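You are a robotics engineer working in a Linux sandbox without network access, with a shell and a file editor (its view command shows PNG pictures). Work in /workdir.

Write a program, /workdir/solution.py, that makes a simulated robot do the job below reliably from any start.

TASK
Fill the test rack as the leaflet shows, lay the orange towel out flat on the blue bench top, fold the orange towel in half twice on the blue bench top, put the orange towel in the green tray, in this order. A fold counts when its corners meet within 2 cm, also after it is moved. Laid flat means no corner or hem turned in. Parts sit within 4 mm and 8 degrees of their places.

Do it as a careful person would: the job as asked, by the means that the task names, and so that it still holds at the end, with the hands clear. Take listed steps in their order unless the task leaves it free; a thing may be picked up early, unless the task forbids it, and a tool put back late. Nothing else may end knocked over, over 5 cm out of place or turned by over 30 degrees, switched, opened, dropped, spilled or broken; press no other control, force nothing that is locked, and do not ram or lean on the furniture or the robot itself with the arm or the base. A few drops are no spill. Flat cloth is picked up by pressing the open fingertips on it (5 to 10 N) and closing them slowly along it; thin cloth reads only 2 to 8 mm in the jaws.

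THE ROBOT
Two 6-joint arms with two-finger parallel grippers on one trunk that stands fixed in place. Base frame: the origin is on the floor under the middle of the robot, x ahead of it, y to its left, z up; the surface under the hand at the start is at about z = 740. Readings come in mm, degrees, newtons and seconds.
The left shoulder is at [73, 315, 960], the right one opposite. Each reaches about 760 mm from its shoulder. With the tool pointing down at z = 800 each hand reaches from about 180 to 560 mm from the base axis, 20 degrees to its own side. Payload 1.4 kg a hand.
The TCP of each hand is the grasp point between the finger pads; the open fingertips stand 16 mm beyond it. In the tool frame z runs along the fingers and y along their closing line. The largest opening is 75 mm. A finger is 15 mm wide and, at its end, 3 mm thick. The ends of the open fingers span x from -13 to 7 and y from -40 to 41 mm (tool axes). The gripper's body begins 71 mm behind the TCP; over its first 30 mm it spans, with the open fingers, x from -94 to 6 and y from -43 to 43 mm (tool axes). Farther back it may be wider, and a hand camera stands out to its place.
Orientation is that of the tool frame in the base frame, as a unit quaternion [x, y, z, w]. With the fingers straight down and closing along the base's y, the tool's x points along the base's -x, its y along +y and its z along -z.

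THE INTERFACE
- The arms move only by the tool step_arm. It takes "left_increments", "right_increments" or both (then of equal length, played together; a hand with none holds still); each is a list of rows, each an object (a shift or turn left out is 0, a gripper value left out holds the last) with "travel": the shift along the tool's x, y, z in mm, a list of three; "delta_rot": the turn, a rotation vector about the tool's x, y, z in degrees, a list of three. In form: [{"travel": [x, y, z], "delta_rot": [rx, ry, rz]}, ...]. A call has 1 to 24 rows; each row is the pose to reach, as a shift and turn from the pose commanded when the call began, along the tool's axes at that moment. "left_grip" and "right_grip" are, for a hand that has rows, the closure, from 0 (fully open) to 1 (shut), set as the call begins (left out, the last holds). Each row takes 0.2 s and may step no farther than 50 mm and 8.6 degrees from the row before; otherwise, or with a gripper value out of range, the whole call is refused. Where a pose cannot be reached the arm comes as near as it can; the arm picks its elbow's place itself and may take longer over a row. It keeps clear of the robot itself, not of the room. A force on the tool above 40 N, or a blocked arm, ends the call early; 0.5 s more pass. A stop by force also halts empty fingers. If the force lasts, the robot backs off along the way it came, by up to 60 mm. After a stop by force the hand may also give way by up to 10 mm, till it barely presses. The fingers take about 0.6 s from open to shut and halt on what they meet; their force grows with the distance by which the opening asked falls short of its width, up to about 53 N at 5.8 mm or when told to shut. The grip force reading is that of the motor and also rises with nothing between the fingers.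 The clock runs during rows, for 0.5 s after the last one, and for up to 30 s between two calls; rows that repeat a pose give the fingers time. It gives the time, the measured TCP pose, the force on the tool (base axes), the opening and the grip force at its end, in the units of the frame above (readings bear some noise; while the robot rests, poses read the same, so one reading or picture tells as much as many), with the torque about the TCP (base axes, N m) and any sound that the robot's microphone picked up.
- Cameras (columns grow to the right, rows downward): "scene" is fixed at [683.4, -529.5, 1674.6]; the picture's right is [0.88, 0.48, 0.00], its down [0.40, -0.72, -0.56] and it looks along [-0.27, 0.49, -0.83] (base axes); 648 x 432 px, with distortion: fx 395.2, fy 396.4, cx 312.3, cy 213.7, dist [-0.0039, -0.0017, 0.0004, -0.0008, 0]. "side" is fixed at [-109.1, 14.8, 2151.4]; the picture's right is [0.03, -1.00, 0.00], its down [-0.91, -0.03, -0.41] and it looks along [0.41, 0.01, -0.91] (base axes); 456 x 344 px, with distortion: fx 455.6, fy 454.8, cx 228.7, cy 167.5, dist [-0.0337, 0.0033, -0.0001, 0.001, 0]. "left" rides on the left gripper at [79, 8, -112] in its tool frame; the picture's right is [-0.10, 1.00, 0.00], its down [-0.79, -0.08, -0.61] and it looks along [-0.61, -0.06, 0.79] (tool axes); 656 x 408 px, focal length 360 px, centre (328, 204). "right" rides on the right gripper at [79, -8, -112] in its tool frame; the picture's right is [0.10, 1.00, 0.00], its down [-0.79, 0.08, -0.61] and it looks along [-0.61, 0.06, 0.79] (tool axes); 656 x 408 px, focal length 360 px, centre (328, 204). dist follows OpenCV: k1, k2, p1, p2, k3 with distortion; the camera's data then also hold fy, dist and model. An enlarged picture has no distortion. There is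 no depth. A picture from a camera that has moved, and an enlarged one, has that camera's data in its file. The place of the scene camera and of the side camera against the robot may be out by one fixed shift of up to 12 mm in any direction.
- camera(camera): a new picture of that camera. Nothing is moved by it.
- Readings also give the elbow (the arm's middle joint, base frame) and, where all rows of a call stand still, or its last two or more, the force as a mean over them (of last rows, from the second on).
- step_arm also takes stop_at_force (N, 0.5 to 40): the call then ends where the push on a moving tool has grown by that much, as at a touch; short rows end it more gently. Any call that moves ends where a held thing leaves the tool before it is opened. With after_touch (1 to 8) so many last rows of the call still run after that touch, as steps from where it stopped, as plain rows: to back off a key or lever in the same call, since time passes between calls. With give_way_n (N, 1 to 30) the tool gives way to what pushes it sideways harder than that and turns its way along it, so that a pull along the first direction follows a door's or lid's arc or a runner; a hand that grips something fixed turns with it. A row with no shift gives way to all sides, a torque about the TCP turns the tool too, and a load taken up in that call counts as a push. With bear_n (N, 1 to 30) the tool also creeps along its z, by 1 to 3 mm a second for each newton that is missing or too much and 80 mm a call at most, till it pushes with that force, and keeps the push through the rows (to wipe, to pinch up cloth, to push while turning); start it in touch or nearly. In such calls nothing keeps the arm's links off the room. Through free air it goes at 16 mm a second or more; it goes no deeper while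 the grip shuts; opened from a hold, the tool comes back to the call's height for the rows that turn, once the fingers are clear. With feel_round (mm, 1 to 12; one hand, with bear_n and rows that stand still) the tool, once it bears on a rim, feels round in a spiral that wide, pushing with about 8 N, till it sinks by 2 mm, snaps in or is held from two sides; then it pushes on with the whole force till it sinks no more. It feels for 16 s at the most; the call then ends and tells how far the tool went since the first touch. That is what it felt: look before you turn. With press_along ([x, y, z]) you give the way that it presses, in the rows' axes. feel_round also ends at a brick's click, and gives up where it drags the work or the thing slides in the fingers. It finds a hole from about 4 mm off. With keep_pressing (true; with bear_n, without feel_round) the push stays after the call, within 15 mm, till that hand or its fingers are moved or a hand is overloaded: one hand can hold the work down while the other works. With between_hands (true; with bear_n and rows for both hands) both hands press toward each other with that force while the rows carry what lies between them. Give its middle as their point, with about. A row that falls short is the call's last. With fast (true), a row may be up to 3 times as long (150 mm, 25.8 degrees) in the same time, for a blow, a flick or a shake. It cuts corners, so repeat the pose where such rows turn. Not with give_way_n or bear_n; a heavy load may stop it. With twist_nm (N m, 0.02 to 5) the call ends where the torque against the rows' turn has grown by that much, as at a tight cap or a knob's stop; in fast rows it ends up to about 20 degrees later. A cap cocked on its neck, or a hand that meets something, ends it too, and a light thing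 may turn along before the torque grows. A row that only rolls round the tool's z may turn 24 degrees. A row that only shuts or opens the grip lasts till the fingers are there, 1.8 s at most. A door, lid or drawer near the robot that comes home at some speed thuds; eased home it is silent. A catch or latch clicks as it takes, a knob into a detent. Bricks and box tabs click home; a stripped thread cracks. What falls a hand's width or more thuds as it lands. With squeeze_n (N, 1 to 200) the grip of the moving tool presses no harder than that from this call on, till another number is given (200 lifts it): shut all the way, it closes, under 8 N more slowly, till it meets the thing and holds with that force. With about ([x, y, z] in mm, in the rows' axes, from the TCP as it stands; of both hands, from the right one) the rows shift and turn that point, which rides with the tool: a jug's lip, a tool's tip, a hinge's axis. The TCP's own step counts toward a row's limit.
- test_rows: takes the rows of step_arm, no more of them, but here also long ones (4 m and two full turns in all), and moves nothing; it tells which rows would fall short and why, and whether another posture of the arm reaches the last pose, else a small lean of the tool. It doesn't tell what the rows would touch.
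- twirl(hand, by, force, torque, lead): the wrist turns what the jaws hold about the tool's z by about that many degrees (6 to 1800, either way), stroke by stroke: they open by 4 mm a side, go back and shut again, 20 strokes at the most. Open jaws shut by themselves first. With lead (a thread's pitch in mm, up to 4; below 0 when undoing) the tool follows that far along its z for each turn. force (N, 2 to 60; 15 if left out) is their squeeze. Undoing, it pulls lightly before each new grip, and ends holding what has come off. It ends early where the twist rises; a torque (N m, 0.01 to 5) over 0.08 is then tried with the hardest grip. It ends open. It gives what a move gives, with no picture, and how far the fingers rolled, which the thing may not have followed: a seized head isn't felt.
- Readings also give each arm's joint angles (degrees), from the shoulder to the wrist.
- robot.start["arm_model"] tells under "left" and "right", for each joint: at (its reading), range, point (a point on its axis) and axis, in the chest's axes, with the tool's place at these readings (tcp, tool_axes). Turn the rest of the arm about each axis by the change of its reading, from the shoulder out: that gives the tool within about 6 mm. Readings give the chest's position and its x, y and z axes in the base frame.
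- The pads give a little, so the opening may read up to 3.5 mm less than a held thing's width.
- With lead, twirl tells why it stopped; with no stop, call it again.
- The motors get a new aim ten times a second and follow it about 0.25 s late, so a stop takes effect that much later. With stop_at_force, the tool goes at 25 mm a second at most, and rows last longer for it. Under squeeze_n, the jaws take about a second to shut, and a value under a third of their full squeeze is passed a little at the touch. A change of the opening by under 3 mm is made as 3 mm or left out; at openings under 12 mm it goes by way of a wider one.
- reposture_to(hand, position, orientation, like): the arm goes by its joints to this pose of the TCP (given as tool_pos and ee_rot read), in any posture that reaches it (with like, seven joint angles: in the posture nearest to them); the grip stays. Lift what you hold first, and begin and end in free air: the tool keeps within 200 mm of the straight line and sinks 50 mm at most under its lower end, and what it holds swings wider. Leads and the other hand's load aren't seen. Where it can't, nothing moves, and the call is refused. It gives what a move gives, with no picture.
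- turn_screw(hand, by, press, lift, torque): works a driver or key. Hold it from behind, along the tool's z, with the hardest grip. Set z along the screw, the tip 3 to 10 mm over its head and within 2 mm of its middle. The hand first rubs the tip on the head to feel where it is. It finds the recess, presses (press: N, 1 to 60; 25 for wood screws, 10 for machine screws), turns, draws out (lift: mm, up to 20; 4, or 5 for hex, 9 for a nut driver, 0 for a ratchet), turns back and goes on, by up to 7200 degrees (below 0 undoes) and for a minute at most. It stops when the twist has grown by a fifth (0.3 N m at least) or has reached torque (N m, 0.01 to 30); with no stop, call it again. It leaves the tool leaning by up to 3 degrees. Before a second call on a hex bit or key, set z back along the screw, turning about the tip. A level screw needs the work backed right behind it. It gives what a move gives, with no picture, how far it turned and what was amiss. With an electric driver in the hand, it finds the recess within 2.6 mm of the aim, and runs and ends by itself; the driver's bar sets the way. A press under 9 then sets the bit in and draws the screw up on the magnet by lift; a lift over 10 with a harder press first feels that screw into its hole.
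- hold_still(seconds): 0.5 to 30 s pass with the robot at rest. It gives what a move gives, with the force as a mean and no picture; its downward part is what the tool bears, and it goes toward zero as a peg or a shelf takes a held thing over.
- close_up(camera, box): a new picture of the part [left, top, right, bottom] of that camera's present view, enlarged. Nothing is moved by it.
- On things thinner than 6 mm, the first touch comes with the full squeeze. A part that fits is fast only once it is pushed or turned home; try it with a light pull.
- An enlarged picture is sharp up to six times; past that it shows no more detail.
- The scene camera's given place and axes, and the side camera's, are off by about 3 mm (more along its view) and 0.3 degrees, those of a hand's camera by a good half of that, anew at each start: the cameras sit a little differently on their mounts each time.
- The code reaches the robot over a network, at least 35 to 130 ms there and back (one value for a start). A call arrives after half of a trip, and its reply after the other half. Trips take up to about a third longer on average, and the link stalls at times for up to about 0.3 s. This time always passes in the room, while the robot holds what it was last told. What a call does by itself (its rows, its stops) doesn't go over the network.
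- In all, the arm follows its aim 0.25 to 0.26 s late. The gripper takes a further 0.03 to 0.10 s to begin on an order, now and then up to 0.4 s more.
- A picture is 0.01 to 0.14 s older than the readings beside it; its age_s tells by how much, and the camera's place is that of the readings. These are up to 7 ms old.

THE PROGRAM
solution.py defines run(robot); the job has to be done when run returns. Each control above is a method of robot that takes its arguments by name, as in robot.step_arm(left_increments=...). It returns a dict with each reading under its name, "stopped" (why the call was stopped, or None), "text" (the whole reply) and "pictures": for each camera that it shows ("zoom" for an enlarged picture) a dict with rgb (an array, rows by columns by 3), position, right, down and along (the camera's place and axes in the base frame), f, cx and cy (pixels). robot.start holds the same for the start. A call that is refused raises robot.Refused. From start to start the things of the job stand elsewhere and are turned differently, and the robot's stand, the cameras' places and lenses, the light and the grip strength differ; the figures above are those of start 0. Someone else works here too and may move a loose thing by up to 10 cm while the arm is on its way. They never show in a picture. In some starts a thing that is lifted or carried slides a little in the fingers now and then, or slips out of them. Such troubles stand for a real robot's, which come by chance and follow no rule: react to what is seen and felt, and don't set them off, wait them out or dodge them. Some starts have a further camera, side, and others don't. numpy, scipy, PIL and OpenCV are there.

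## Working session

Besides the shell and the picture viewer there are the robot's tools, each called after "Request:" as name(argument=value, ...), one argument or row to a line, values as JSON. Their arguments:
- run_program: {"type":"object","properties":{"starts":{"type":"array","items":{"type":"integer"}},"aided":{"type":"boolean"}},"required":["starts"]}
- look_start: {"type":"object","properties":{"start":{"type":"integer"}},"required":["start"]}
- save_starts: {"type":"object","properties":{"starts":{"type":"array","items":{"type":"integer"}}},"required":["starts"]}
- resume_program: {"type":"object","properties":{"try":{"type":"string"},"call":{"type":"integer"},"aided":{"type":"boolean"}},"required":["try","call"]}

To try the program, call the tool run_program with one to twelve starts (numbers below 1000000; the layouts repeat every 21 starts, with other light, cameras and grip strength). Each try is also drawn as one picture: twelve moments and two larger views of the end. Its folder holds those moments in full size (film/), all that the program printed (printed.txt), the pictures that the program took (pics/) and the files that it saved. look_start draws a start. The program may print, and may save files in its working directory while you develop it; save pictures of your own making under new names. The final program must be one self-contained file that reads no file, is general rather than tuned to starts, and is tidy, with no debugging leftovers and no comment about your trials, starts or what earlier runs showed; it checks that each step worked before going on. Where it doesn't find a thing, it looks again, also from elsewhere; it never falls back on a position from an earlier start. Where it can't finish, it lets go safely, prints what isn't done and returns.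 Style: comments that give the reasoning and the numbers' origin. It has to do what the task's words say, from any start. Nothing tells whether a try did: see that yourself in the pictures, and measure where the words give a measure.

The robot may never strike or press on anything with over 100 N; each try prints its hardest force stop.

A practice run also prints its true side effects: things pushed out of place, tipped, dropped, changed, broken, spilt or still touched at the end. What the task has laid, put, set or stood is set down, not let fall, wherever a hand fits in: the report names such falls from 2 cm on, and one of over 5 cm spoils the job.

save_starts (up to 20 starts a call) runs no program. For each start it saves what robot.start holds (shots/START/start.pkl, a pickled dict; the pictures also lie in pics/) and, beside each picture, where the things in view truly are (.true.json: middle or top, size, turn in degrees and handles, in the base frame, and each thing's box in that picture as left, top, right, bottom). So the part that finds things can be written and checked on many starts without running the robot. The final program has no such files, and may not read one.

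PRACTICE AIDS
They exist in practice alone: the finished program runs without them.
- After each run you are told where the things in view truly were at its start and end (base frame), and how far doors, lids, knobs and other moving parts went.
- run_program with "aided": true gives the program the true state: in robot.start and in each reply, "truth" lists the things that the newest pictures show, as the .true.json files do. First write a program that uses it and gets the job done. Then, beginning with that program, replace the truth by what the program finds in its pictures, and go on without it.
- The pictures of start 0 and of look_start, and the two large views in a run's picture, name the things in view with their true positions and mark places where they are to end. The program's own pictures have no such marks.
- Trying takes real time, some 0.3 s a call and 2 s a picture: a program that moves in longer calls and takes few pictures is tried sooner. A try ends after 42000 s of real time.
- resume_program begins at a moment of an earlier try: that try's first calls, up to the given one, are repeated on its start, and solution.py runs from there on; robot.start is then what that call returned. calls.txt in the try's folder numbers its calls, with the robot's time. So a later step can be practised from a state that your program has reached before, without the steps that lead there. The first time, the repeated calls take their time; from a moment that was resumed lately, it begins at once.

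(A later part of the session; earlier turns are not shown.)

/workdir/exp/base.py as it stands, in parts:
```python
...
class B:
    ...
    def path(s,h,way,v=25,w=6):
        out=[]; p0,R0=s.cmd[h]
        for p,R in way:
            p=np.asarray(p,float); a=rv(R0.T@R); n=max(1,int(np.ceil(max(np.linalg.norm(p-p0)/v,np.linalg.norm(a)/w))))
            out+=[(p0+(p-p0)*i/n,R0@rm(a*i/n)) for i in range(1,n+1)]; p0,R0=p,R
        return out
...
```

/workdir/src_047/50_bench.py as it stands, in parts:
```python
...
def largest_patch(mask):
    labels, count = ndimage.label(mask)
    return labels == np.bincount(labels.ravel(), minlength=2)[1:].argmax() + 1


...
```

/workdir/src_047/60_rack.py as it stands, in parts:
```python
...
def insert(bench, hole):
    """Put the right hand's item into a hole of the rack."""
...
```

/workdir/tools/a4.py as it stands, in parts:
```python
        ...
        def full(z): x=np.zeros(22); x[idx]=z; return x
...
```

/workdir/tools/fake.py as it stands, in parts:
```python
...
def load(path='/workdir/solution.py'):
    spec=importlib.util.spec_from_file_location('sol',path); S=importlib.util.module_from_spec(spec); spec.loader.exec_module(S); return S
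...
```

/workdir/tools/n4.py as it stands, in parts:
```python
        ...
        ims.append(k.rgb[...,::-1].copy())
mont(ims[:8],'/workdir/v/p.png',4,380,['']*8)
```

```bash
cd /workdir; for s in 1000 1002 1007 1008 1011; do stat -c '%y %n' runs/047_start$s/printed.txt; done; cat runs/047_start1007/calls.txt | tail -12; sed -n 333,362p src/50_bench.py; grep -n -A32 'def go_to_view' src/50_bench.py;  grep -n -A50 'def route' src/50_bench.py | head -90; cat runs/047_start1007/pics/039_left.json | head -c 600
```

```text
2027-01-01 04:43:13.455140885 +0000 runs/047_start1000/printed.txt
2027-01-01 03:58:47.593764243 +0000 runs/047_start1002/printed.txt
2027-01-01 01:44:26.942688458 +0000 runs/047_start1007/printed.txt
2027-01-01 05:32:53.704356643 +0000 runs/047_start1008/printed.txt
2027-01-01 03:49:56.136666416 +0000 runs/047_start1011/printed.txt
26 50.4 s camera
27 50.5 s close_up
28 53.9 s step_arm
29 54.0 s camera
30 54.1 s close_up
31 57.9 s step_arm
32 58.0 s camera
33 58.1 s close_up
34 62.4 s step_arm
35 67.8 s step_arm
36 69.6 s step_arm
37 70.5 s reposture_to

        for hand in SIDE:
            keep(Picture(hand, rig.robot.start["pictures"][hand]))
        for camera in rig.fixed:
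            sight(camera)
        for hand in ("right", "left"):
            self.park(OTHER[hand])
            shown = self.views(hand, placed(self.rack, RACK_CORNERS * 1.1), 680, 27).all(1)
            postures = np.array([joints_for(hand, pose) for pose in zip(*viewpoints(hand))])
            # Postures far apart tell the joints' offsets from each other.
            novelty, count = 1000 - norm(viewpoints(hand)[0] - self.rack[0]), 0
            for _ in range(8):
                best = self.go_to_view(hand, shown * novelty)
                count += best is not None and sight(hand)
                if best is None or count == 4:
                    break
                novelty = np.minimum(novelty, norm((postures - postures[best]) * [1, 1, 1, 1, 1, 0.6]))
            if count < 2:
                raise Trouble(f"the {hand} hand's camera does not make out the rack")
            if not any(picture.camera == hand for picture, _ in fingertips):
                # They stand out against the bare bench beside the rack.
                self.travel(hand, (flat(self.rack[0] + [0, 160, 0], BENCH_Z + 150), tool_axes(-30 * SIDE[hand])))
                keep(rig.look(hand))
                self.rack = calibrate(rig, self.rack, sightings, fingertips)
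        for picture in pictures[len(SIDE):] + pictures[:len(SIDE)]:
            self.note_furniture(rig.place_picture(picture))


121:    def go_to_view(self, hand, scores):
122-        """Go to the best of the hand's viewpoints that is clear; returns its number."""
123-        places, axes = viewpoints(hand)
124-        for best in np.argsort(-scores)[:min(400, (scores > 0).sum())]:
125-            pose = places[best], axes[best]
126-            if self.rig.arms[hand].reaches(pose, 2) and self.room(hand, pose) > 35:
127-                self.travel(hand, pose, MAX_OPENING)
128-                return best
129-        return None
130-
131-    def scan(self, hand, points, farthest, flattest, count):
132-        """Pictures from up to `count` viewpoints that between them show the points."""
133-        seen, wanted = self.views(hand, points, farthest, flattest), np.ones(len(points))
134-        for _ in range(count):
135-            distance = norm(viewpoints(hand)[0] - self.rig.arms[hand].goal[0])
136-            best = self.go_to_view(hand, seen @ wanted - 1.5 - distance / 100)
137-            if best is None:
138-                return
139-            yield self.rig.look(hand)
140-            wanted[seen[best]] *= 0.15      # a thing at the picture's border may have been missed
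141-
142-    def survey(self, hand, done):
143-        """Look over the part of the bench within the hand's reach, view by
144-        view, until done() or all has been seen."""
145-        within = (norm(CELLS - shoulder(hand)[:2]) < 640) & (CELLS[..., 1] * SIDE[hand] > -60)
146-        points = flat(CELLS[::6, ::6][(self.top & within)[::6, ::6]], BENCH_Z + 30)
147-        for picture in self.scan(hand, points, 560, 42, 8):
148-            note("survey")  # DEV
149-            self.note_furniture(picture)
150-            self.note_items(picture)
151-            if done():
152-                return
153-
{"position": [154.8, 82.6, 1019.5], "right": [0.9643, 0.265, -0.0053], "down": [0.1124, -0.3907, 0.9137], "along": [0.24, -0.8815, -0.4065], "f": 360.4, "cx": 328.0, "cy": 204.0, "age_s": 0.075}
```

```bash
cd /workdir; cat > tools/o1.py <<'E'
import glob,re,sys,cv2,numpy as np,os
# pictures just before printed events: o1.py
def pics(d):
    calls=[l.split() for l in open(d+'/calls.txt')]
    return calls
d='/workdir/runs/047_start1001'
c=pics(d); print(len(c),c[:5],c[395:400]); P=sorted(glob.glob(d+'/pics/*.png'),key=lambda p:int(os.path.basename(p).split('_')[0])); print(len(P),P[-1], sum(x[3] in('camera','close_up') for x in c))
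E
python tools/o1.py; ls runs/047_start1001/film; cat runs/047_start1001/pics/$(ls runs/047_start1001/pics | tail -2 | head -1)
```

```text
1135 [['1', '1.5', 's', 'reposture_to'], ['2', '3.5', 's', 'reposture_to'], ['3', '3.6', 's', 'camera'], ['4', '3.8', 's', 'close_up'], ['5', '3.9', 's', 'camera']] [['396', '791.4', 's', 'step_arm'], ['397', '793.0', 's', 'step_arm'], ['398', '796.2', 's', 'step_arm'], ['399', '798.1', 's', 'step_arm'], ['400', '801.8', 's', 'step_arm']]
309 /workdir/runs/047_start1001/pics/1181_right.png 305
00_0s.png
01_103s.png
02_332s.png
03_654s.png
04_887s.png
05_1190s.png
06_1595s.png
07_1810s.png
08_1921s.png
09_2067s.png
10_2348s.png
11_2442s.png
{"position": [203.9, 81.4, 1019.3], "right": [-0.0063, 0.9964, 0.0845], "down": [0.7837, -0.0476, 0.6192], "along": [0.6211, 0.0702, -0.7806], "f": 360.4, "cx": 328.0, "cy": 204.0, "age_s": 0.016}
```

```bash
cd /workdir; cat > tools/ua.py <<'E'
import glob,re,sys,cv2,json,numpy as np,os
def shots(d):
    "[(time, path, camera json)] of an unaided try"
    c=[l.split() for l in open(d+'/calls.txt')]; c=[x for x in c if x[3] in('camera','close_up')]
    P=sorted(glob.glob(d+'/pics/*.png'),key=lambda p:int(os.path.basename(p).split('_')[0])); P=P[len(P)-len(c):]
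    return [(float(x[1]),p,json.load(open(p[:-3]+'json')),int(x[0])) for x,p in zip(c,P)]
def mont(ims,cols,w,labs,out='/workdir/v/p.png'):
    o=[]
    for im,l in zip(ims,labs):
        im=cv2.resize(im,(w,int(w*ims[0].shape[0]/ims[0].shape[1])),interpolation=cv2.INTER_AREA); cv2.putText(im,l,(4,16),0,0.55,(255,255,255),2); o.append(im)
    o+=[0*o[0]]*(-len(o)%cols); cv2.imwrite(out,np.vstack([np.hstack(o[i:i+cols]) for i in range(0,len(o),cols)]))
E
cat > tools/o2.py <<'E'
from ua import *
ims=[];labs=[]
for s,t in ((1001,2305),(1003,1976),(1004,995),(1004,1833),(1006,1059),(1009,2248)):
    S=[x for x in shots(f'/workdir/runs/047_start{s}') if t+20<x[0]<t+70 and 'right' in x[1]]
    print(s,[(x[0],x[3]) for x in S])
    for x in S[:2]: ims.append(cv2.imread(x[1])); labs.append(f'{s} {x[0]}')
mont(ims,4,480,labs)
S=shots('/workdir/runs/047_start1007'); print([(x[0],x[1][-12:],x[2]['position'],x[2]['along']) for x in S[-6:]])
E
cd tools; python o2.py; sed -n 60,120p ../src/50_bench.py
```

```text
1001 [(2348.3, 1083), (2352.6, 1087), (2367.3, 1098)]
1003 [(2020.9, 969), (2024.6, 973), (2027.2, 975), (2043.1, 986)]
1004 [(1036.9, 494), (1040.0, 498), (1056.1, 509)]
1004 [(1875.7, 847), (1878.4, 851), (1896.2, 862)]
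1006 [(1100.3, 543), (1103.2, 547), (1106.6, 549), (1122.3, 560), (1125.7, 562), (1128.9, 564)]
1009 [(2291.1, 1019), (2294.8, 1023), (2299.2, 1025), (2314.6, 1036)]
[(50.4, '032_left.png', [247.4, 218.9, 1077.3], [-0.4948, -0.7987, -0.3424]), (50.5, '033_zoom.png', [247.2, 219.2, 1077.5], [-0.4943, -0.7991, -0.3421]), (54.0, '035_left.png', [403.4, 92.8, 1047.5], [-0.2856, -0.7625, -0.5806]), (54.1, '036_zoom.png', [403.4, 92.8, 1047.5], [-0.2856, -0.7625, -0.5806]), (58.0, '039_left.png', [154.8, 82.6, 1019.5], [0.24, -0.8815, -0.4065]), (58.1, '040_zoom.png', [154.8, 82.6, 1019.5], [0.2401, -0.8815, -0.4065])]

    def note_furniture(self, picture):
        """Add a picture to the maps of the bench, the tray and the towel."""
        self.blue |= on_map(picture, "bench")
        self.green |= on_map(picture, "green", BENCH_Z + 3) & on_map(picture, "green", TRAY_TOP - 3)
        self.towel = (self.towel | on_map(picture, "orange")) & ~on_map(picture, "bench")
        if self.green.sum() * CELL ** 2 > 10000:
            cells = CELLS[largest_patch(self.green)]
            self.tray = (flat(cells.min(0) + cells.max(0), 2 * BENCH_Z) / 2, np.eye(3)), np.ptp(cells, axis=0) / 2 + CELL, np.inf

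    def tray_distance(self, points):
        pose, half, wall = self.tray
        beside = abs(placed(inverse(pose), points)[..., :2]) - half
        beside = np.maximum(norm(np.maximum(beside, 0)), -beside.max(-1) - wall)
        return np.hypot(beside, np.maximum(points[..., 2] - TRAY_TOP, 0))

    def place_leaflet(self):
        """The leaflet stands on the largest part of the top that no picture shows bare."""
        covered = self.top & ~ndimage.binary_opening(self.blue) & ~ndimage.binary_dilation(self.towel | self.green)
        covered = largest_patch(ndimage.binary_opening(covered & (CELLS[..., 0] > 450), iterations=5))
        if covered.any():
            front = CELLS[covered.argmax(0), range(covered.shape[1])][covered.any(0)]
            axes = rot_z(-np.degrees(np.arctan(np.median(np.divide(*(front[10:] - front[:-10]).T)))))
            local = flat(CELLS[covered]) @ axes
            foot = local[local[:, 0] < local[:, 0].min() + 100]
            low, high = foot.min(0) - CELL, foot.max(0) + CELL
            self.leaflet = (axes @ [low[0], (low[1] + high[1]) / 2, BENCH_Z], axes), (high[1] - low[1]) / 2 + 10

    def leaflet_distance(self, points):
        local = placed(inverse(self.leaflet[0]), points)
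        local[..., 0] -= LEAFLET_SLOPE * np.maximum(local[..., 2], 0)
        return box_distance(local, np.array([[0, -self.leaflet[1], -99], [999, self.leaflet[1], LEAFLET_HEIGHT]]))

    def note_items(self, picture):
        """Bring the list of loose items up to date; returns those in this picture."""
        near = (norm(flat(CELLS) - picture.pose[0]) < 2.0 * (picture.pose[0][2] - BENCH_Z)) & picture.sees(flat(CELLS, 775))
        near &= ndimage.binary_dilation(self.top, iterations=2)
        if not near.any():
            return []
        found = find_items(picture, grid(*zip(CELLS[near].min(0), CELLS[near].max(0) + CELL), 2.5))
        found = [item for item in found if near[cell_of(item.place)]
                 and box_distance(placed(inverse(self.rack), item.place), RACK_BOX) > 5]

        def stale(old):
            axis = old.place + np.outer([0.5, 0.9], old.kind.height * UP)
            gone = (sample(picture.colours["bench"], picture.project([axis])) > 0.5) & picture.sees(axis[None])
            return gone.all() or any(norm(new.place - old.place) < 18 or old.kind is new.kind is not VIAL
                                     for new in found)

        self.items = [old for old in self.items if not stale(old)] + found
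        return found

    def views(self, hand, points, farthest, flattest):
        """For each of the hand's viewpoints, which of the points it shows from
        no farther than `farthest` and no flatter than the angle `flattest`."""
        arm, (places, axes) = self.rig.arms[hand], viewpoints(hand)
        rays = points - (places + axes @ arm.true_mount[0])[:, None]
        pixels = arm.view.project(rays @ (axes @ arm.true_mount[1]), (np.zeros(3), np.eye(3)))
        return (arm.view.shows(pixels, 15) & (sample(arm.view.hidden, pixels) == 0) & (norm(rays) < farthest)
                & (-unit(rays)[..., 2] > np.sin(np.radians(flattest))))
```

View /workdir/v/p.png

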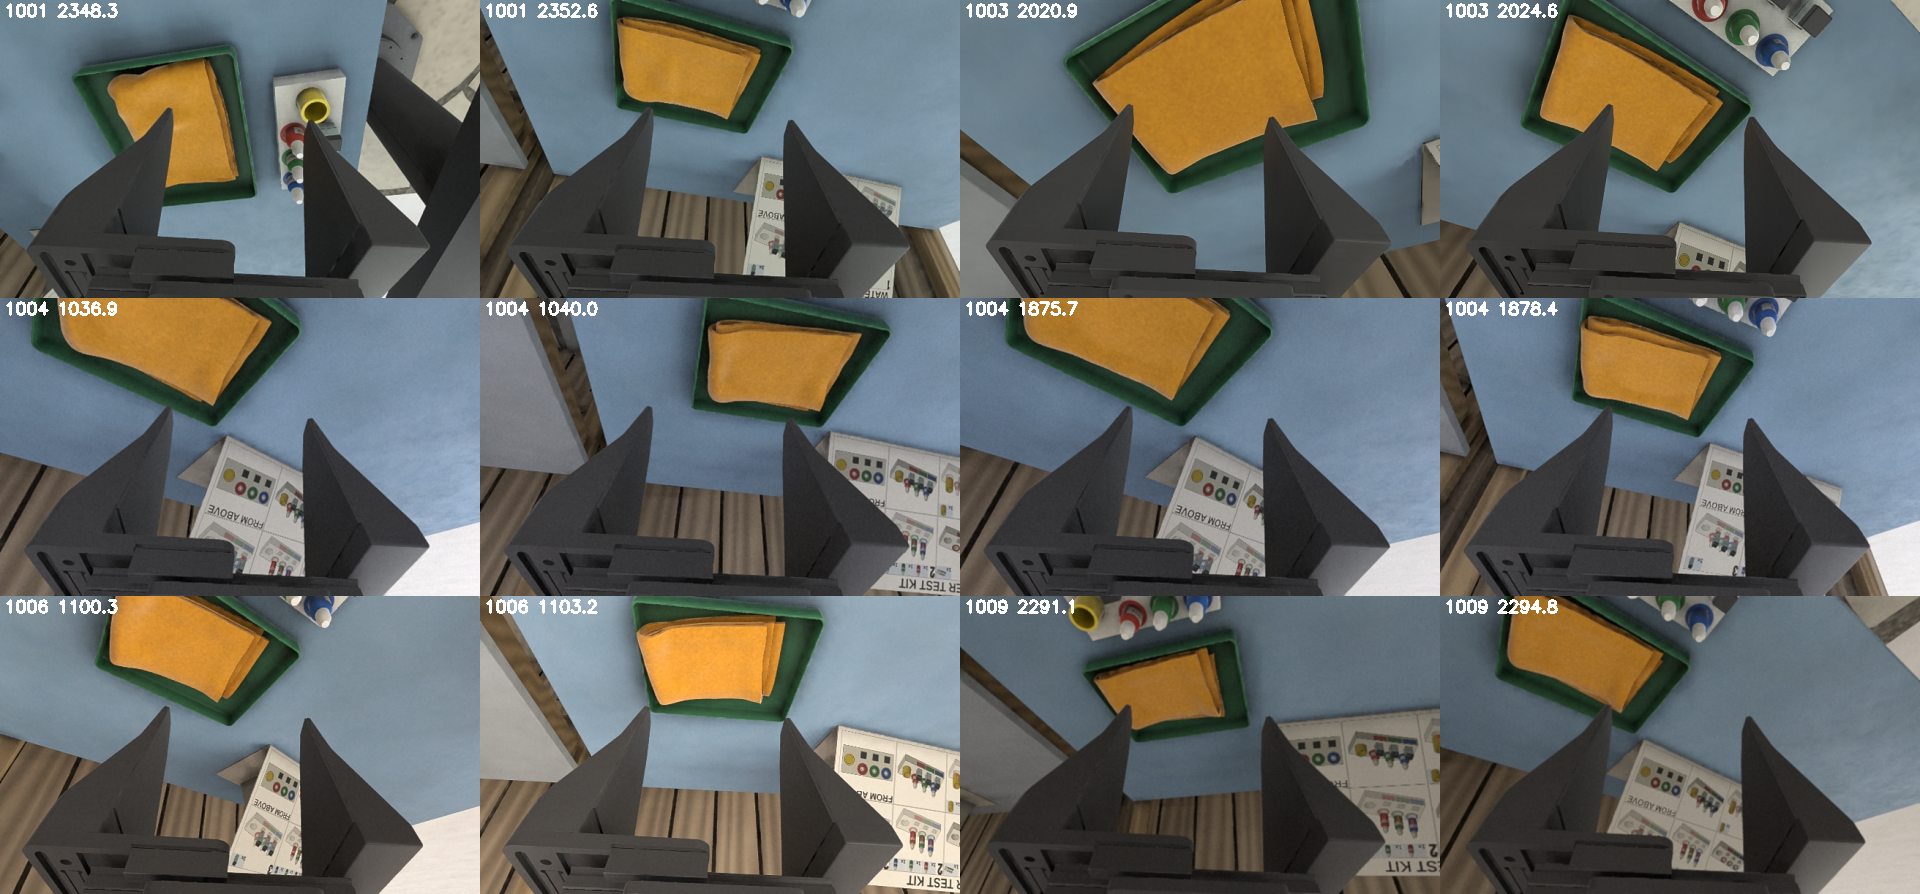

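```bash
cd /workdir; cat > tools/o3.py <<'E'
from ua import *
sys.path.insert(0,'/workdir'); import final_047 as S
ims=[];labs=[]
for d in sorted(glob.glob('/workdir/runs/047_start*')):
    txt=open(d+'/printed.txt').read(); sh=shots(d)
    ev=re.findall(r'lie (\d+) mm apart',txt)
    # a peek: camera looks along yaw -45 from ~227 above the bench
    pk=[x for x in sh if ('left' in x[1] or 'right' in x[1]) and abs(x[2]['position'][2]-967)<14 and abs(np.degrees(np.arctan2(x[2]['along'][1],x[2]['along'][0]))+45)<14 and abs(x[2]['along'][2]+.79)<.06]
    t1=[int(t) for t in re.findall(r'after (\d+) s: the first fold',txt)]
    pk=[x for x in pk if any(35<x[0]-t<180 for t in t1)]
    print(d[-4:],ev,[(x[0],x[1][-9:-4]) for x in pk])
    for x,g in zip(pk,ev):
        im=cv2.imread(x[1]); j=x[2]; R=np.array([j['right'],j['down'],j['along']]).T; c=np.array(j['position'])
        def warp(o,half,res):
            G=np.dstack([*np.meshgrid(np.arange(half[0],half[1],-res),np.arange(half[2],half[3],-res),indexing='ij')]); P=np.dstack([G+o,np.full(G.shape[:2],760.)])
            q=(P-c)@R; u=(q[...,:2]/q[...,2:]*j['f']+[j['cx'],j['cy']]).astype(np.float32); return cv2.remap(im,u[...,0],u[...,1],cv2.INTER_CUBIC),G+o
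        w,G=warp(c[:2]+[56,-56],(120,-50,50,-120),1); m=(w[...,2].astype(int)-w[...,0]>70); m=S.largest_patch(m); P=G[m]; o=P[(P@[-1,1]).argmax()]
        w,_=warp(o,(70,-15,15,-70),0.35); w=np.uint8(np.clip((w[...,2].astype(float)/np.median(w[...,2][w[...,2].astype(int)-w[...,0]>70])-1)*400+170,0,255)); w=cv2.cvtColor(w,cv2.COLOR_GRAY2BGR)
        for k in range(0,70,10): cv2.circle(w,(int((15+k)/.35),int(70/.35)+25),2,(0,0,255),-1); cv2.circle(w,(15,int((70-k)/.35)),2,(0,0,255),-1)
        ims.append(w); labs.append(f"{d[-4:]} {'T' if 'right' in x[1] else 'b'} {g}")
mont(ims,8,235,labs)
E
cd tools; python o3.py
```

```text
1000 ['27', '19', '18'] [(1144.7, '_left'), (1166.8, '_left'), (1968.6, '_left'), (2028.0, 'right')]
1001 ['17', '24', '24', '21'] [(838.6, '_left'), (899.9, 'right'), (1383.5, '_left'), (2299.9, '_left')]
1002 ['18', '12'] [(1372.2, '_left'), (1435.7, 'right')]
1003 ['28', '22'] [(941.2, '_left'), (971.5, '_left'), (984.9, '_left'), (1970.3, '_left')]
1004 ['17', '15', '27', '27'] [(989.2, '_left'), (1827.5, '_left'), (2208.6, '_left'), (2266.4, 'right')]
1005 ['28', '22'] [(790.8, '_left'), (818.0, '_left'), (831.7, '_left'), (1505.4, '_left'), (1532.5, '_left'), (1546.3, '_left')]
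1006 ['20'] [(1053.9, '_left')]
1007 [] []
1008 ['27', '23', '28', '17', '26'] [(814.2, '_left'), (843.0, '_left'), (856.4, '_left'), (1313.8, '_left'), (1343.0, '_left'), (1356.4, '_left'), (1764.5, '_left'), (1792.3, '_left'), (1805.7, '_left'), (2525.4, '_left'), (2583.4, 'right')]
1009 ['15'] [(2242.9, '_left')]
1010 ['44', '19', '21'] [(889.5, '_left'), (917.6, '_left'), (930.6, '_left'), (1998.7, '_left'), (2061.9, 'right')]
1011 ['24', '16', '19'] [(830.9, '_left'), (865.2, '_left'), (1398.9, '_left'), (1469.5, 'right')]
```

View /workdir/v/p.png

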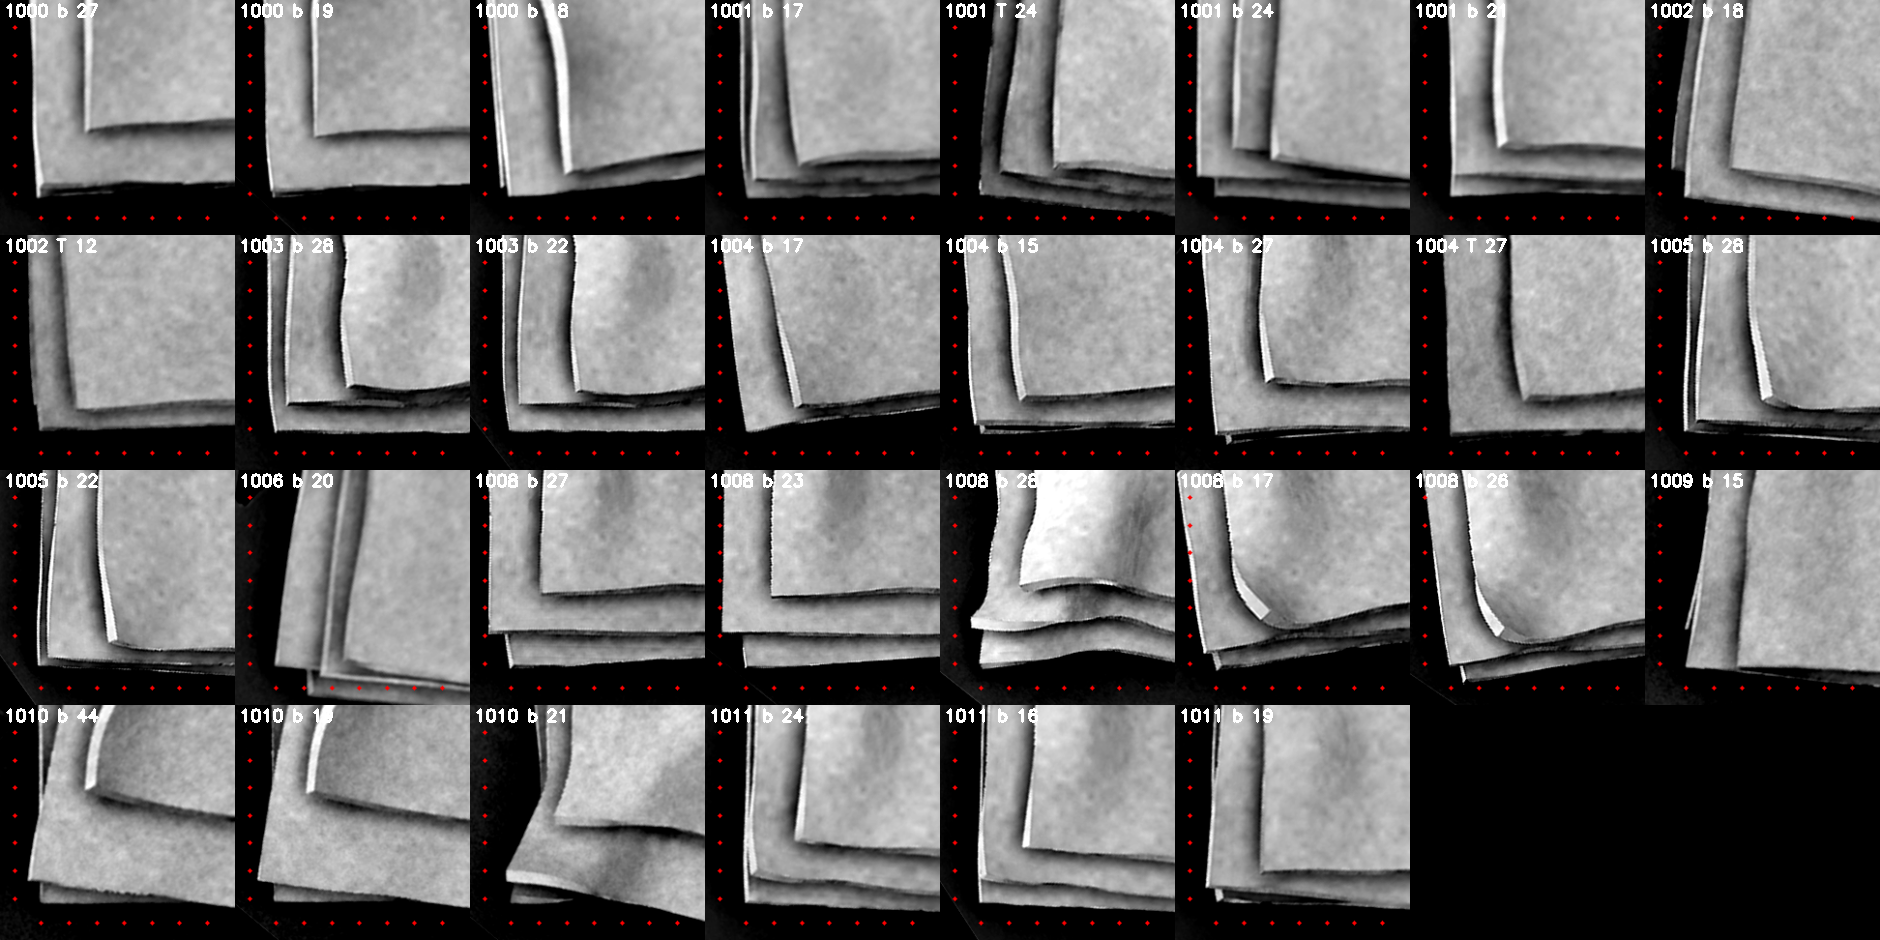

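```bash
cd /workdir; ls exp; sed -n 153,260p src/50_bench.py
```

```text
base.py
dev.py
e1.py
e2.py
e3.py
e4.py
lab.py
q1.py
rackfit.py
t1.py
t2.py
t3.py
t4.py
t5.py
t6.py
tw.py
x1.py
x10.py
x11.py
x12.py
x13.py
x14.py
x15.py
x2.py
x3.py
x4.py
x5.py
x6.py
x7.py
x8.py
x9.py

    def find(self, kind):
        """The items of a kind, nearest the rack first; they are searched for if none is known."""
        def known():
            return [item for item in self.items if item.kind is kind]

        for hand in ("left", "right", "left"):
            if not known():
                self.park(OTHER[hand])
                self.survey(hand, known)
        if not known():
            raise Trouble(f"no {kind.name} is to be seen")
        return sorted(known(), key=lambda item: norm(item.place - self.rack[0]))

    def without_items(self, picture, rack, margin):
        """A hand's picture with the racked items and the one in that hand marked as hiding the view."""
        view, arm = picture.copy(), self.rig.arms[picture.camera]
        frames = [(rack, item) for item in self.racked.values()]
        for frame, item in frames + ([] if arm.held is None else [(arm.pose, arm.held)]):
            for part in item.kind.parts:
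                view.hide(placed(compose(frame, item.pose), part), margin)
        return view

    def see_rack(self, picture, rack=None):
        """The rack's pose as a hand's picture shows it, or None if it is not
        about where it is expected."""
        view = self.without_items(picture, rack or self.rack, 0.5)
        rack, good = fit_rack(view, rack or self.rack, (6, 3, 1.2), (6, 6, 2, 0.4, 0.4, 1))
        seen = view.sees(placed(rack, [RACK_POINTS])).sum()
        say("  rack", good.sum(), seen, rack[0] - self.rack[0])  # DEV
        return rack if good.sum() > max(25, 0.45 * seen) else None

    def shows_home(self, picture, rack, hole):
        """Whether the picture shows the top of a racked item where it belongs,
        by its outline and its colour; over an empty hole each is half right at most."""
        kind, pose = self.racked[hole].kind, compose(rack, self.racked[hole].pose)
        pose, quality = fit_item(picture, kind.top, pose, [1.5, 1.5, 0.5, 0, 0, 0], (3, 2, 1))
        colour, (marks, _) = next(iter(kind.marks.items()))
        marks = placed((pose[0], rot_z(heading(picture.pose[0] - pose[0]))), [m for m in marks if m[2] > 30])
        marked = sample(picture.colours[colour], picture.project([marks])).mean()
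        say("racked", kind.name, round(quality, 2), round(marked, 2))  # DEV
        return quality + 0.5 * marked > 0.88

    def review_rack(self):
        """Look at the rack from above, since it may have been moved, and strike
        off the items that two pictures do not show home in it."""
        self.park("left")
        around = placed(self.rack, np.concatenate([RACK_CORNERS * size for size in ([1, 1, 1], [3.5, 1, 1], [1, 2.1, 1])]))
        shown = self.views("right", around, 600, 45).sum(1).astype(float)
        doubted, looks = list(self.racked), 0
        for _ in range(5):
            best = self.go_to_view("right", shown)
            if best is None:
                break
            shown[norm(viewpoints("right")[0] - viewpoints("right")[0][best]) < 80] = 0
            picture = self.rig.look("right")
            note("review")  # DEV
            guess = self.rack
            for reach, turn_reach, step in ((130, 40, 4), (15, 6, 2)):
                _, guess = match_rack(picture, *(guess[0][:2, None] + [-reach, reach]),
                                      heading(guess[1][:, 0]) + np.linspace(-turn_reach, turn_reach, 11), step)
            rack = self.see_rack(picture, guess)
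            if rack is not None:
                self.rack = flat(rack[0], RACK_TOP), rot_z(heading(rack[1][:, 0]))
                self.note_furniture(picture)
                self.note_items(picture)
                doubted, looks = [hole for hole in doubted if not self.shows_home(picture, rack, hole)], looks + 1
                if not doubted or looks == 2:
                    self.racked = {hole: item for hole, item in self.racked.items() if hole not in doubted}
                    return
        raise Trouble("the rack is not to be seen")

    # -- moving

    def distance(self, points, skip=None):
        """How near the points come to the things on the bench."""
        near = [self.leaflet_distance(points)]
        if self.tray is not None:
            near.append(self.tray_distance(points))
        if self.rack is not None:
            in_rack = placed(inverse(self.rack), points)
            near += [box_distance(in_rack, RACK_BOX) + 15] + [item.distance(in_rack) for item in self.racked.values()]
        near += [item.distance(points) for item in self.items
                 if item is not skip and norm(item.place[:2] - points[0, :2]) < 250]
        return np.min(near)

    def room(self, hand, pose, opening=MAX_OPENING, skip=None):
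        """The hand's distance from all that it must not touch.  The robot
        keeps it off its own body by the readings, so these count too."""
        points = hand_points(opening)
        as_read = placed(forward(hand, self.rig.arms[hand].reading_for(pose)), points)
        points = placed(pose, points)
        return min(self.distance(points, skip), points[:, 2].min() - BENCH_Z + 10,
                   body_distance(hand, np.concatenate([points, as_read])).min() - 8,
                   arms_apart({hand: pose, OTHER[hand]: self.rig.arms[OTHER[hand]].goal}) - 10)

    def travel(self, hand, goal, opening=None):
        """Go up, across and down to the goal, as low as keeps the hand and its
        item well clear of things; what slips out then has not far to fall."""
        arm = self.rig.arms[hand]
        start, width = arm.goal, round(max(arm.width, opening or 0))
        heap = BENCH_Z + 80 * ndimage.binary_dilation(self.towel & self.top, iterations=3) if self.blue.any() else None

        load = [] if arm.held is None else [placed(arm.held.pose, arm.held.kind.parts[0])]

        def room(pose):
            points = placed(pose, np.concatenate(load + [hand_points(width)]))
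            above = np.inf if heap is None else (points[:, 2] - heap[cell_of(points)]).min() + 8
```

```bash
cd /workdir; sed -n 260,307p src/50_bench.py; sed -n 256,282p src/60_rack.py; cat > tools/o4.py <<'E'
from ua import *
S=[x for x in shots('/workdir/runs/047_start1009') if 560<x[0]<1500]
S=[x for x in S if 'scene' not in x[1] and 'side' not in x[1]][:48]
mont([cv2.imread(x[1]) for x in S],8,245,[f'{x[0]:.0f} {x[1][-9:-4]}' for x in S])
E
cd tools; python o4.py
```

```text
            above = np.inf if heap is None else (points[:, 2] - heap[cell_of(points)]).min() + 8
            return min(self.room(hand, pose, width), self.distance(points), above)

        best = -np.inf, None
        for floor in np.arange(min(start[0][2], goal[0][2]), 1031, 15):
            ends = [(at_height(point, max(point[2], floor)), axes) for point, axes in (start, goal)]
            across = [ends[0]] + swing(hand, *ends)
            dense = [blend(a, b, part) for a, b in zip(across, across[1:]) for part in (0.33, 0.67, 1)]
            least = min(map(room, dense)) if all(arm.reaches(pose, -4) for pose in across) else -1
            if least > best[0] + 1:
                best = least, across
            if least > 20:
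                break
        path = [start]
        for pose in best[1] + [goal]:
            if norm(pose[0] - path[-1][0]) + norm(turn_of(pose[1] @ path[-1][1].T)) > 0.01:
                path += line(path[-1], pose, 48)
        grip = {} if opening is None else {f"{hand}_grip": 1 - opening / MAX_OPENING}
        self.rig.play({hand: eased(path)[1:] if len(path) > 1 else path}, not arm.astray, **grip)
        if arm.astray:
            self.rig.jump(hand, goal)

    def park(self, hand):
        if norm(self.rig.arms[hand].goal[0] - PARKED[hand][0]) > 40:
            self.travel(hand, PARKED[hand])

    # -- getting ready

    def find_rack(self):
        """Look for the rack with the fixed cameras, then with the hands."""
        def pictures():
            yield from map(self.rig.look, self.rig.fixed)
            for hand in ("right", "left"):
                self.park(OTHER[hand])
                points = grid((200, 560), (-20, 520), 30).reshape(-1, 2) * [1, SIDE[hand]]
                yield from self.scan(hand, flat(points, RACK_TOP), 600, 35, 6)

        for picture in pictures():
            _, rack = match_rack(picture, (180, 700), (-650, 650), range(0, 360, 12), 5)
            closer = self.rig.look(picture.camera, placed(rack, RACK_CORNERS * 2))
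            for turned in (0, 180):     # from afar its two ends look much alike
                guess = rack[0], rot_z(turned) @ rack[1]
                score, guess = match_rack(closer, *(rack[0][:2, None] + [-30, 30]),
                                          heading(guess[1][:, 0]) + np.arange(-9, 10, 3), 2.5)
                if score > 0.6:
                    return guess
        raise Trouble("the rack is nowhere to be seen")



def fill_rack(bench):
    bench.survey("left", lambda: len(bench.items) >= len(STEPS))
    bench.place_leaflet()
    say("items", [(i.kind.name, i.place[:2].round().tolist()) for i in bench.items], "leaflet", bench.leaflet[0][0], round(heading(bench.leaflet[0][1][:, 0])), bench.leaflet[1], "tray", bench.tray[0][0])  # DEV
    troubled = False
    for _ in range(len(STEPS) + 10):
        try:
            if troubled:
                free_hands(bench)
                bench.review_rack()
            undone, troubled = [(kind, hole) for kind, hole in STEPS if hole not in bench.racked], False
            if undone:
                rack_item(bench, *undone[0])
            else:
                bench.review_rack()
                if len(bench.racked) == len(STEPS):
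                    return
        except Trouble as trouble:
            print(f"Trying again: {trouble}.")
            say("TROUBLE", trouble)  # DEV
            troubled = True
    raise Trouble("missing in the rack: " + ", ".join(kind.name for kind, hole in STEPS if hole not in bench.racked))
```

View /workdir/v/p.png

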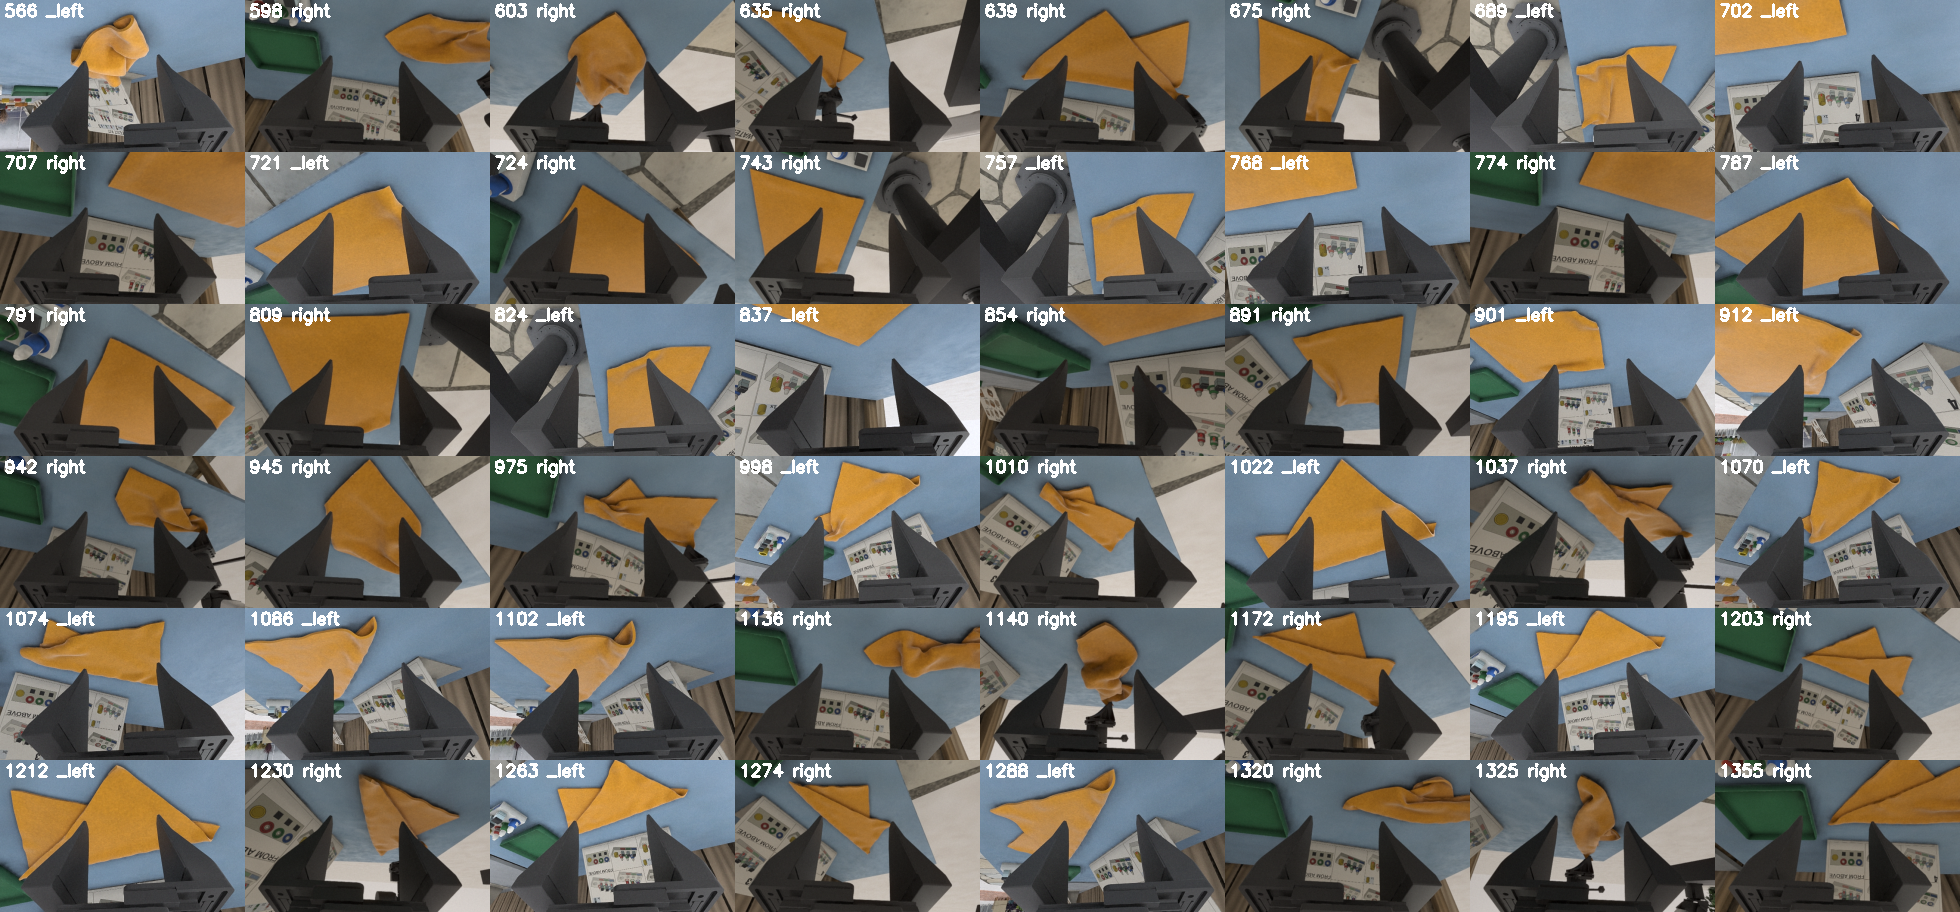

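```bash
cd /workdir; grep -l -i -E 'jog|square' exp/*.py; cat exp/x15.py; cat runs/046*/say.txt | cut -c1-220 | tail -42
```

```text
exp/x15.py
ORDER = [0, 3, 2, 1]
def m(tag, cam='side'):
    rig = DEV['rig']; ref = flat(corners()[3])
    rig.look(cam, ref + np.array([(x, y, z) for x in (-40, 170) for y in (-200, 40) for z in (0, 40)])); note('snap-' + tag)
    c = corners()[ORDER]; say(tag, np.int32(c[0]).tolist(), 'x', np.int32(c - c[0])[:, 0], 'y', np.int32(c - c[0])[:, 1], 'z', np.int32(c[:, 2] - 740), 'max', round(norm(c[:, None, :2] - c[:, :2]).max()), 'wall', int(time.time() - DEV['t0']))
def jog(bench, h, depth, opening=30, z=3, first=False):
    c = corners(); tip = flat([c[:, 0].min(), c[:, 1].max()], 740 + z); inward = unit(np.array([1., -1, 0])); say('== jog', depth, opening, tip)
    out, deep = steady_poses(bench, h, (tip - 10 * inward, rot_z(-45)), (tip + (opening / 2 - 11 + depth) * inward, rot_z(-45)))
    if first: bench.travel(h, shifted(out, 70 * UP), opening)
    carry(bench, {h: shifted(out, 30 * UP)}, {h: out}, {h: deep}, step=12, free=False, **{h + '_grip': 1 - opening / 75}); say('tip', fingertips_of(bench.rig.arms[h].pose) - tip); m('pushed')
    carry(bench, {h: out}, {h: shifted(out, 70 * UP)}, step=20, free=False); m('left'); bench.rig.look(h); note('own')
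def main(robot):
    bench = restore(robot, '/workdir/runs/017_start115/cp175.pkl'); DEV['base'] = 175
    place = work_place(bench); o = look_over(bench, 2); DEV['mid'] = place + 60 * UP
    o = fold_across(bench, place, o); m('folded')
    jog(bench, 'left', 14, first=True); jog(bench, 'left', 25); jog(bench, 'left', 25, opening=14); bench.park('left')
    o = move_packet(bench, place, look_over(bench, 4)); m('tray')
[9 376s] corner [312.  291.6] [310.  289.3] true [[320, 292, 743], [309, -104, 743], [296, -103, 747], [312, 292, 748]]
[11 379s] corner [ 297.  -100.5] [ 293.5 -102.5] true [[320, 292, 743], [309, -104, 743], [296, -103, 747], [312, 292, 748]]
[12 383s]   press [('left', 14.4, 19, array([-2.3,  2.8,  6.4]))]
[13 384s]   press [('left', 19.0, 19, array([-3.6,  3.1,  9. ]))]
[14 388s]   closed [('left', 9.7, 37.3)]
[18 395s] lying [ -4.3 -19. ] [305.  270.5] true [[313, 270, 743], [328, 38, 860], [334, 20, 895], [305, 269, 748]]
[23 404s] snap hook [[313, 270, 743], [317, 249, 761], [309, 268, 754], [305, 269, 748]] 0.27 w [75.1, 56.3] wall 442
[25 410s] brushed stack [[2, 5, 3], [-5, 4, 8], [-1, 3, 14], [5, -13, 21]] cyc [19 18  4  8] max 21
[27 417s] brushed stack [[2, 5, 3], [-6, 4, 8], [-1, 3, 14], [5, -12, 21]] cyc [18 17  5  9] max 21
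[35 431s] folded [314, 272, 743] x [ 0 -9 -4  3] y [  0  -1  -2 -18] z [ 3  8 14 21] max 21 wall 524
[35 431s] == jog 14 30 [305. 272. 743.]
[38 440s] tip [ 11.4 -11.6  -0.2]
[39 440s] pushed [324, 265, 743] x [0 3 6 5] y [  0 -14 -16 -30] z [ 3 21 27 33] max 30 wall 564
[41 443s] left [318, 270, 743] x [ 0 -5 -2 -1] y [  0  -4  -6 -19] z [ 3  9 15 24] max 19 wall 580
[42 443s] == jog 25 30 [313. 270. 743.]
[43 447s] tip [ 19.5 -18.3   0.1]
[44 447s] pushed [335, 258, 743] x [ 0  8  9 17] y [  0 -19 -25 -26] z [ 3 24 32 33] max 31 wall 609
[46 450s] left [329, 265, 743] x [ 0 -4 -2  1] y [  0  -5  -6 -18] z [ 3 11 17 26] max 18 wall 627
[47 450s] == jog 25 14 [325. 265. 743.]
[48 453s] tip [ 14.1 -13.6  -0.7]
[49 453s] pushed [352, 250, 742] x [ 0 -3  2  5] y [  0  -5 -10 -24] z [ 2  5 12 18] max 25 wall 656
[51 456s] left [335, 265, 743] x [ 0 -3  2  4] y [  0  -3  -6 -21] z [ 3  8 15 21] max 21 wall 673
[61 477s] tray [ 478.5 -338.   740. ] -89.24615174531937 [171.3 192.1]
[63 480s] tray [ 477. -302.  740.] 0.0 [191. 245.]
[65 484s] pin [363.4  70.2 750.7] [365.8  83.3 750.7] in tray frame [-106.5  410.2   18.1]
[66 487s]   press [('right', 11.0, 9, array([-1.4, -3.1,  8.6]))]
[67 488s] tips [[-10, -47, 3], [-1, -4, 24]] [2.1 1.  4.4]
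[68 490s] tips [[-5, -37, 4], [1, -5, 25]] [ 3.4 -0.5  5.4]
[69 492s] tips [[1, -21, 4], [5, -2, 25]] [-0.3 -4.8  9.1]
[70 492s] snap scooped [[335, 266, 743], [339, 245, 761], [336, 259, 755], [331, 263, 748]] 0.26 w [75.1, 29.2] wall 825
[73 495s] snap shut [[337, 276, 743], [341, 255, 761], [339, 269, 755], [333, 273, 748]] 0.24 w [75.1, 7.2] wall 876
[74 499s] upright [3 1] [1 0]
[76 502s] snap drawn [[398, 73, 743], [406, 51, 761], [401, 66, 755], [395, 69, 748]] 0.23 w [75.1, 6.5] wall 1074
[78 505s] snap rim [[406, -68, 743], [412, -89, 761], [409, -75, 755], [403, -72, 748]] 0.22 w [75.1, 6.5] wall 1156
[80 511s] snap laid [[405, -221, 747], [412, -235, 766], [408, -220, 760], [404, -220, 753]] 0.24 w [75.1, 6.1] wall 1328
[84 518s] tray [ 480. -300.  740.] 0.0 [193. 245.]
[90 524s] tray [405, -221, 747] x [ 0 -2  3  6] y [  0   2   2 -14] z [ 7 13 20 26] max 18 wall 1441
```

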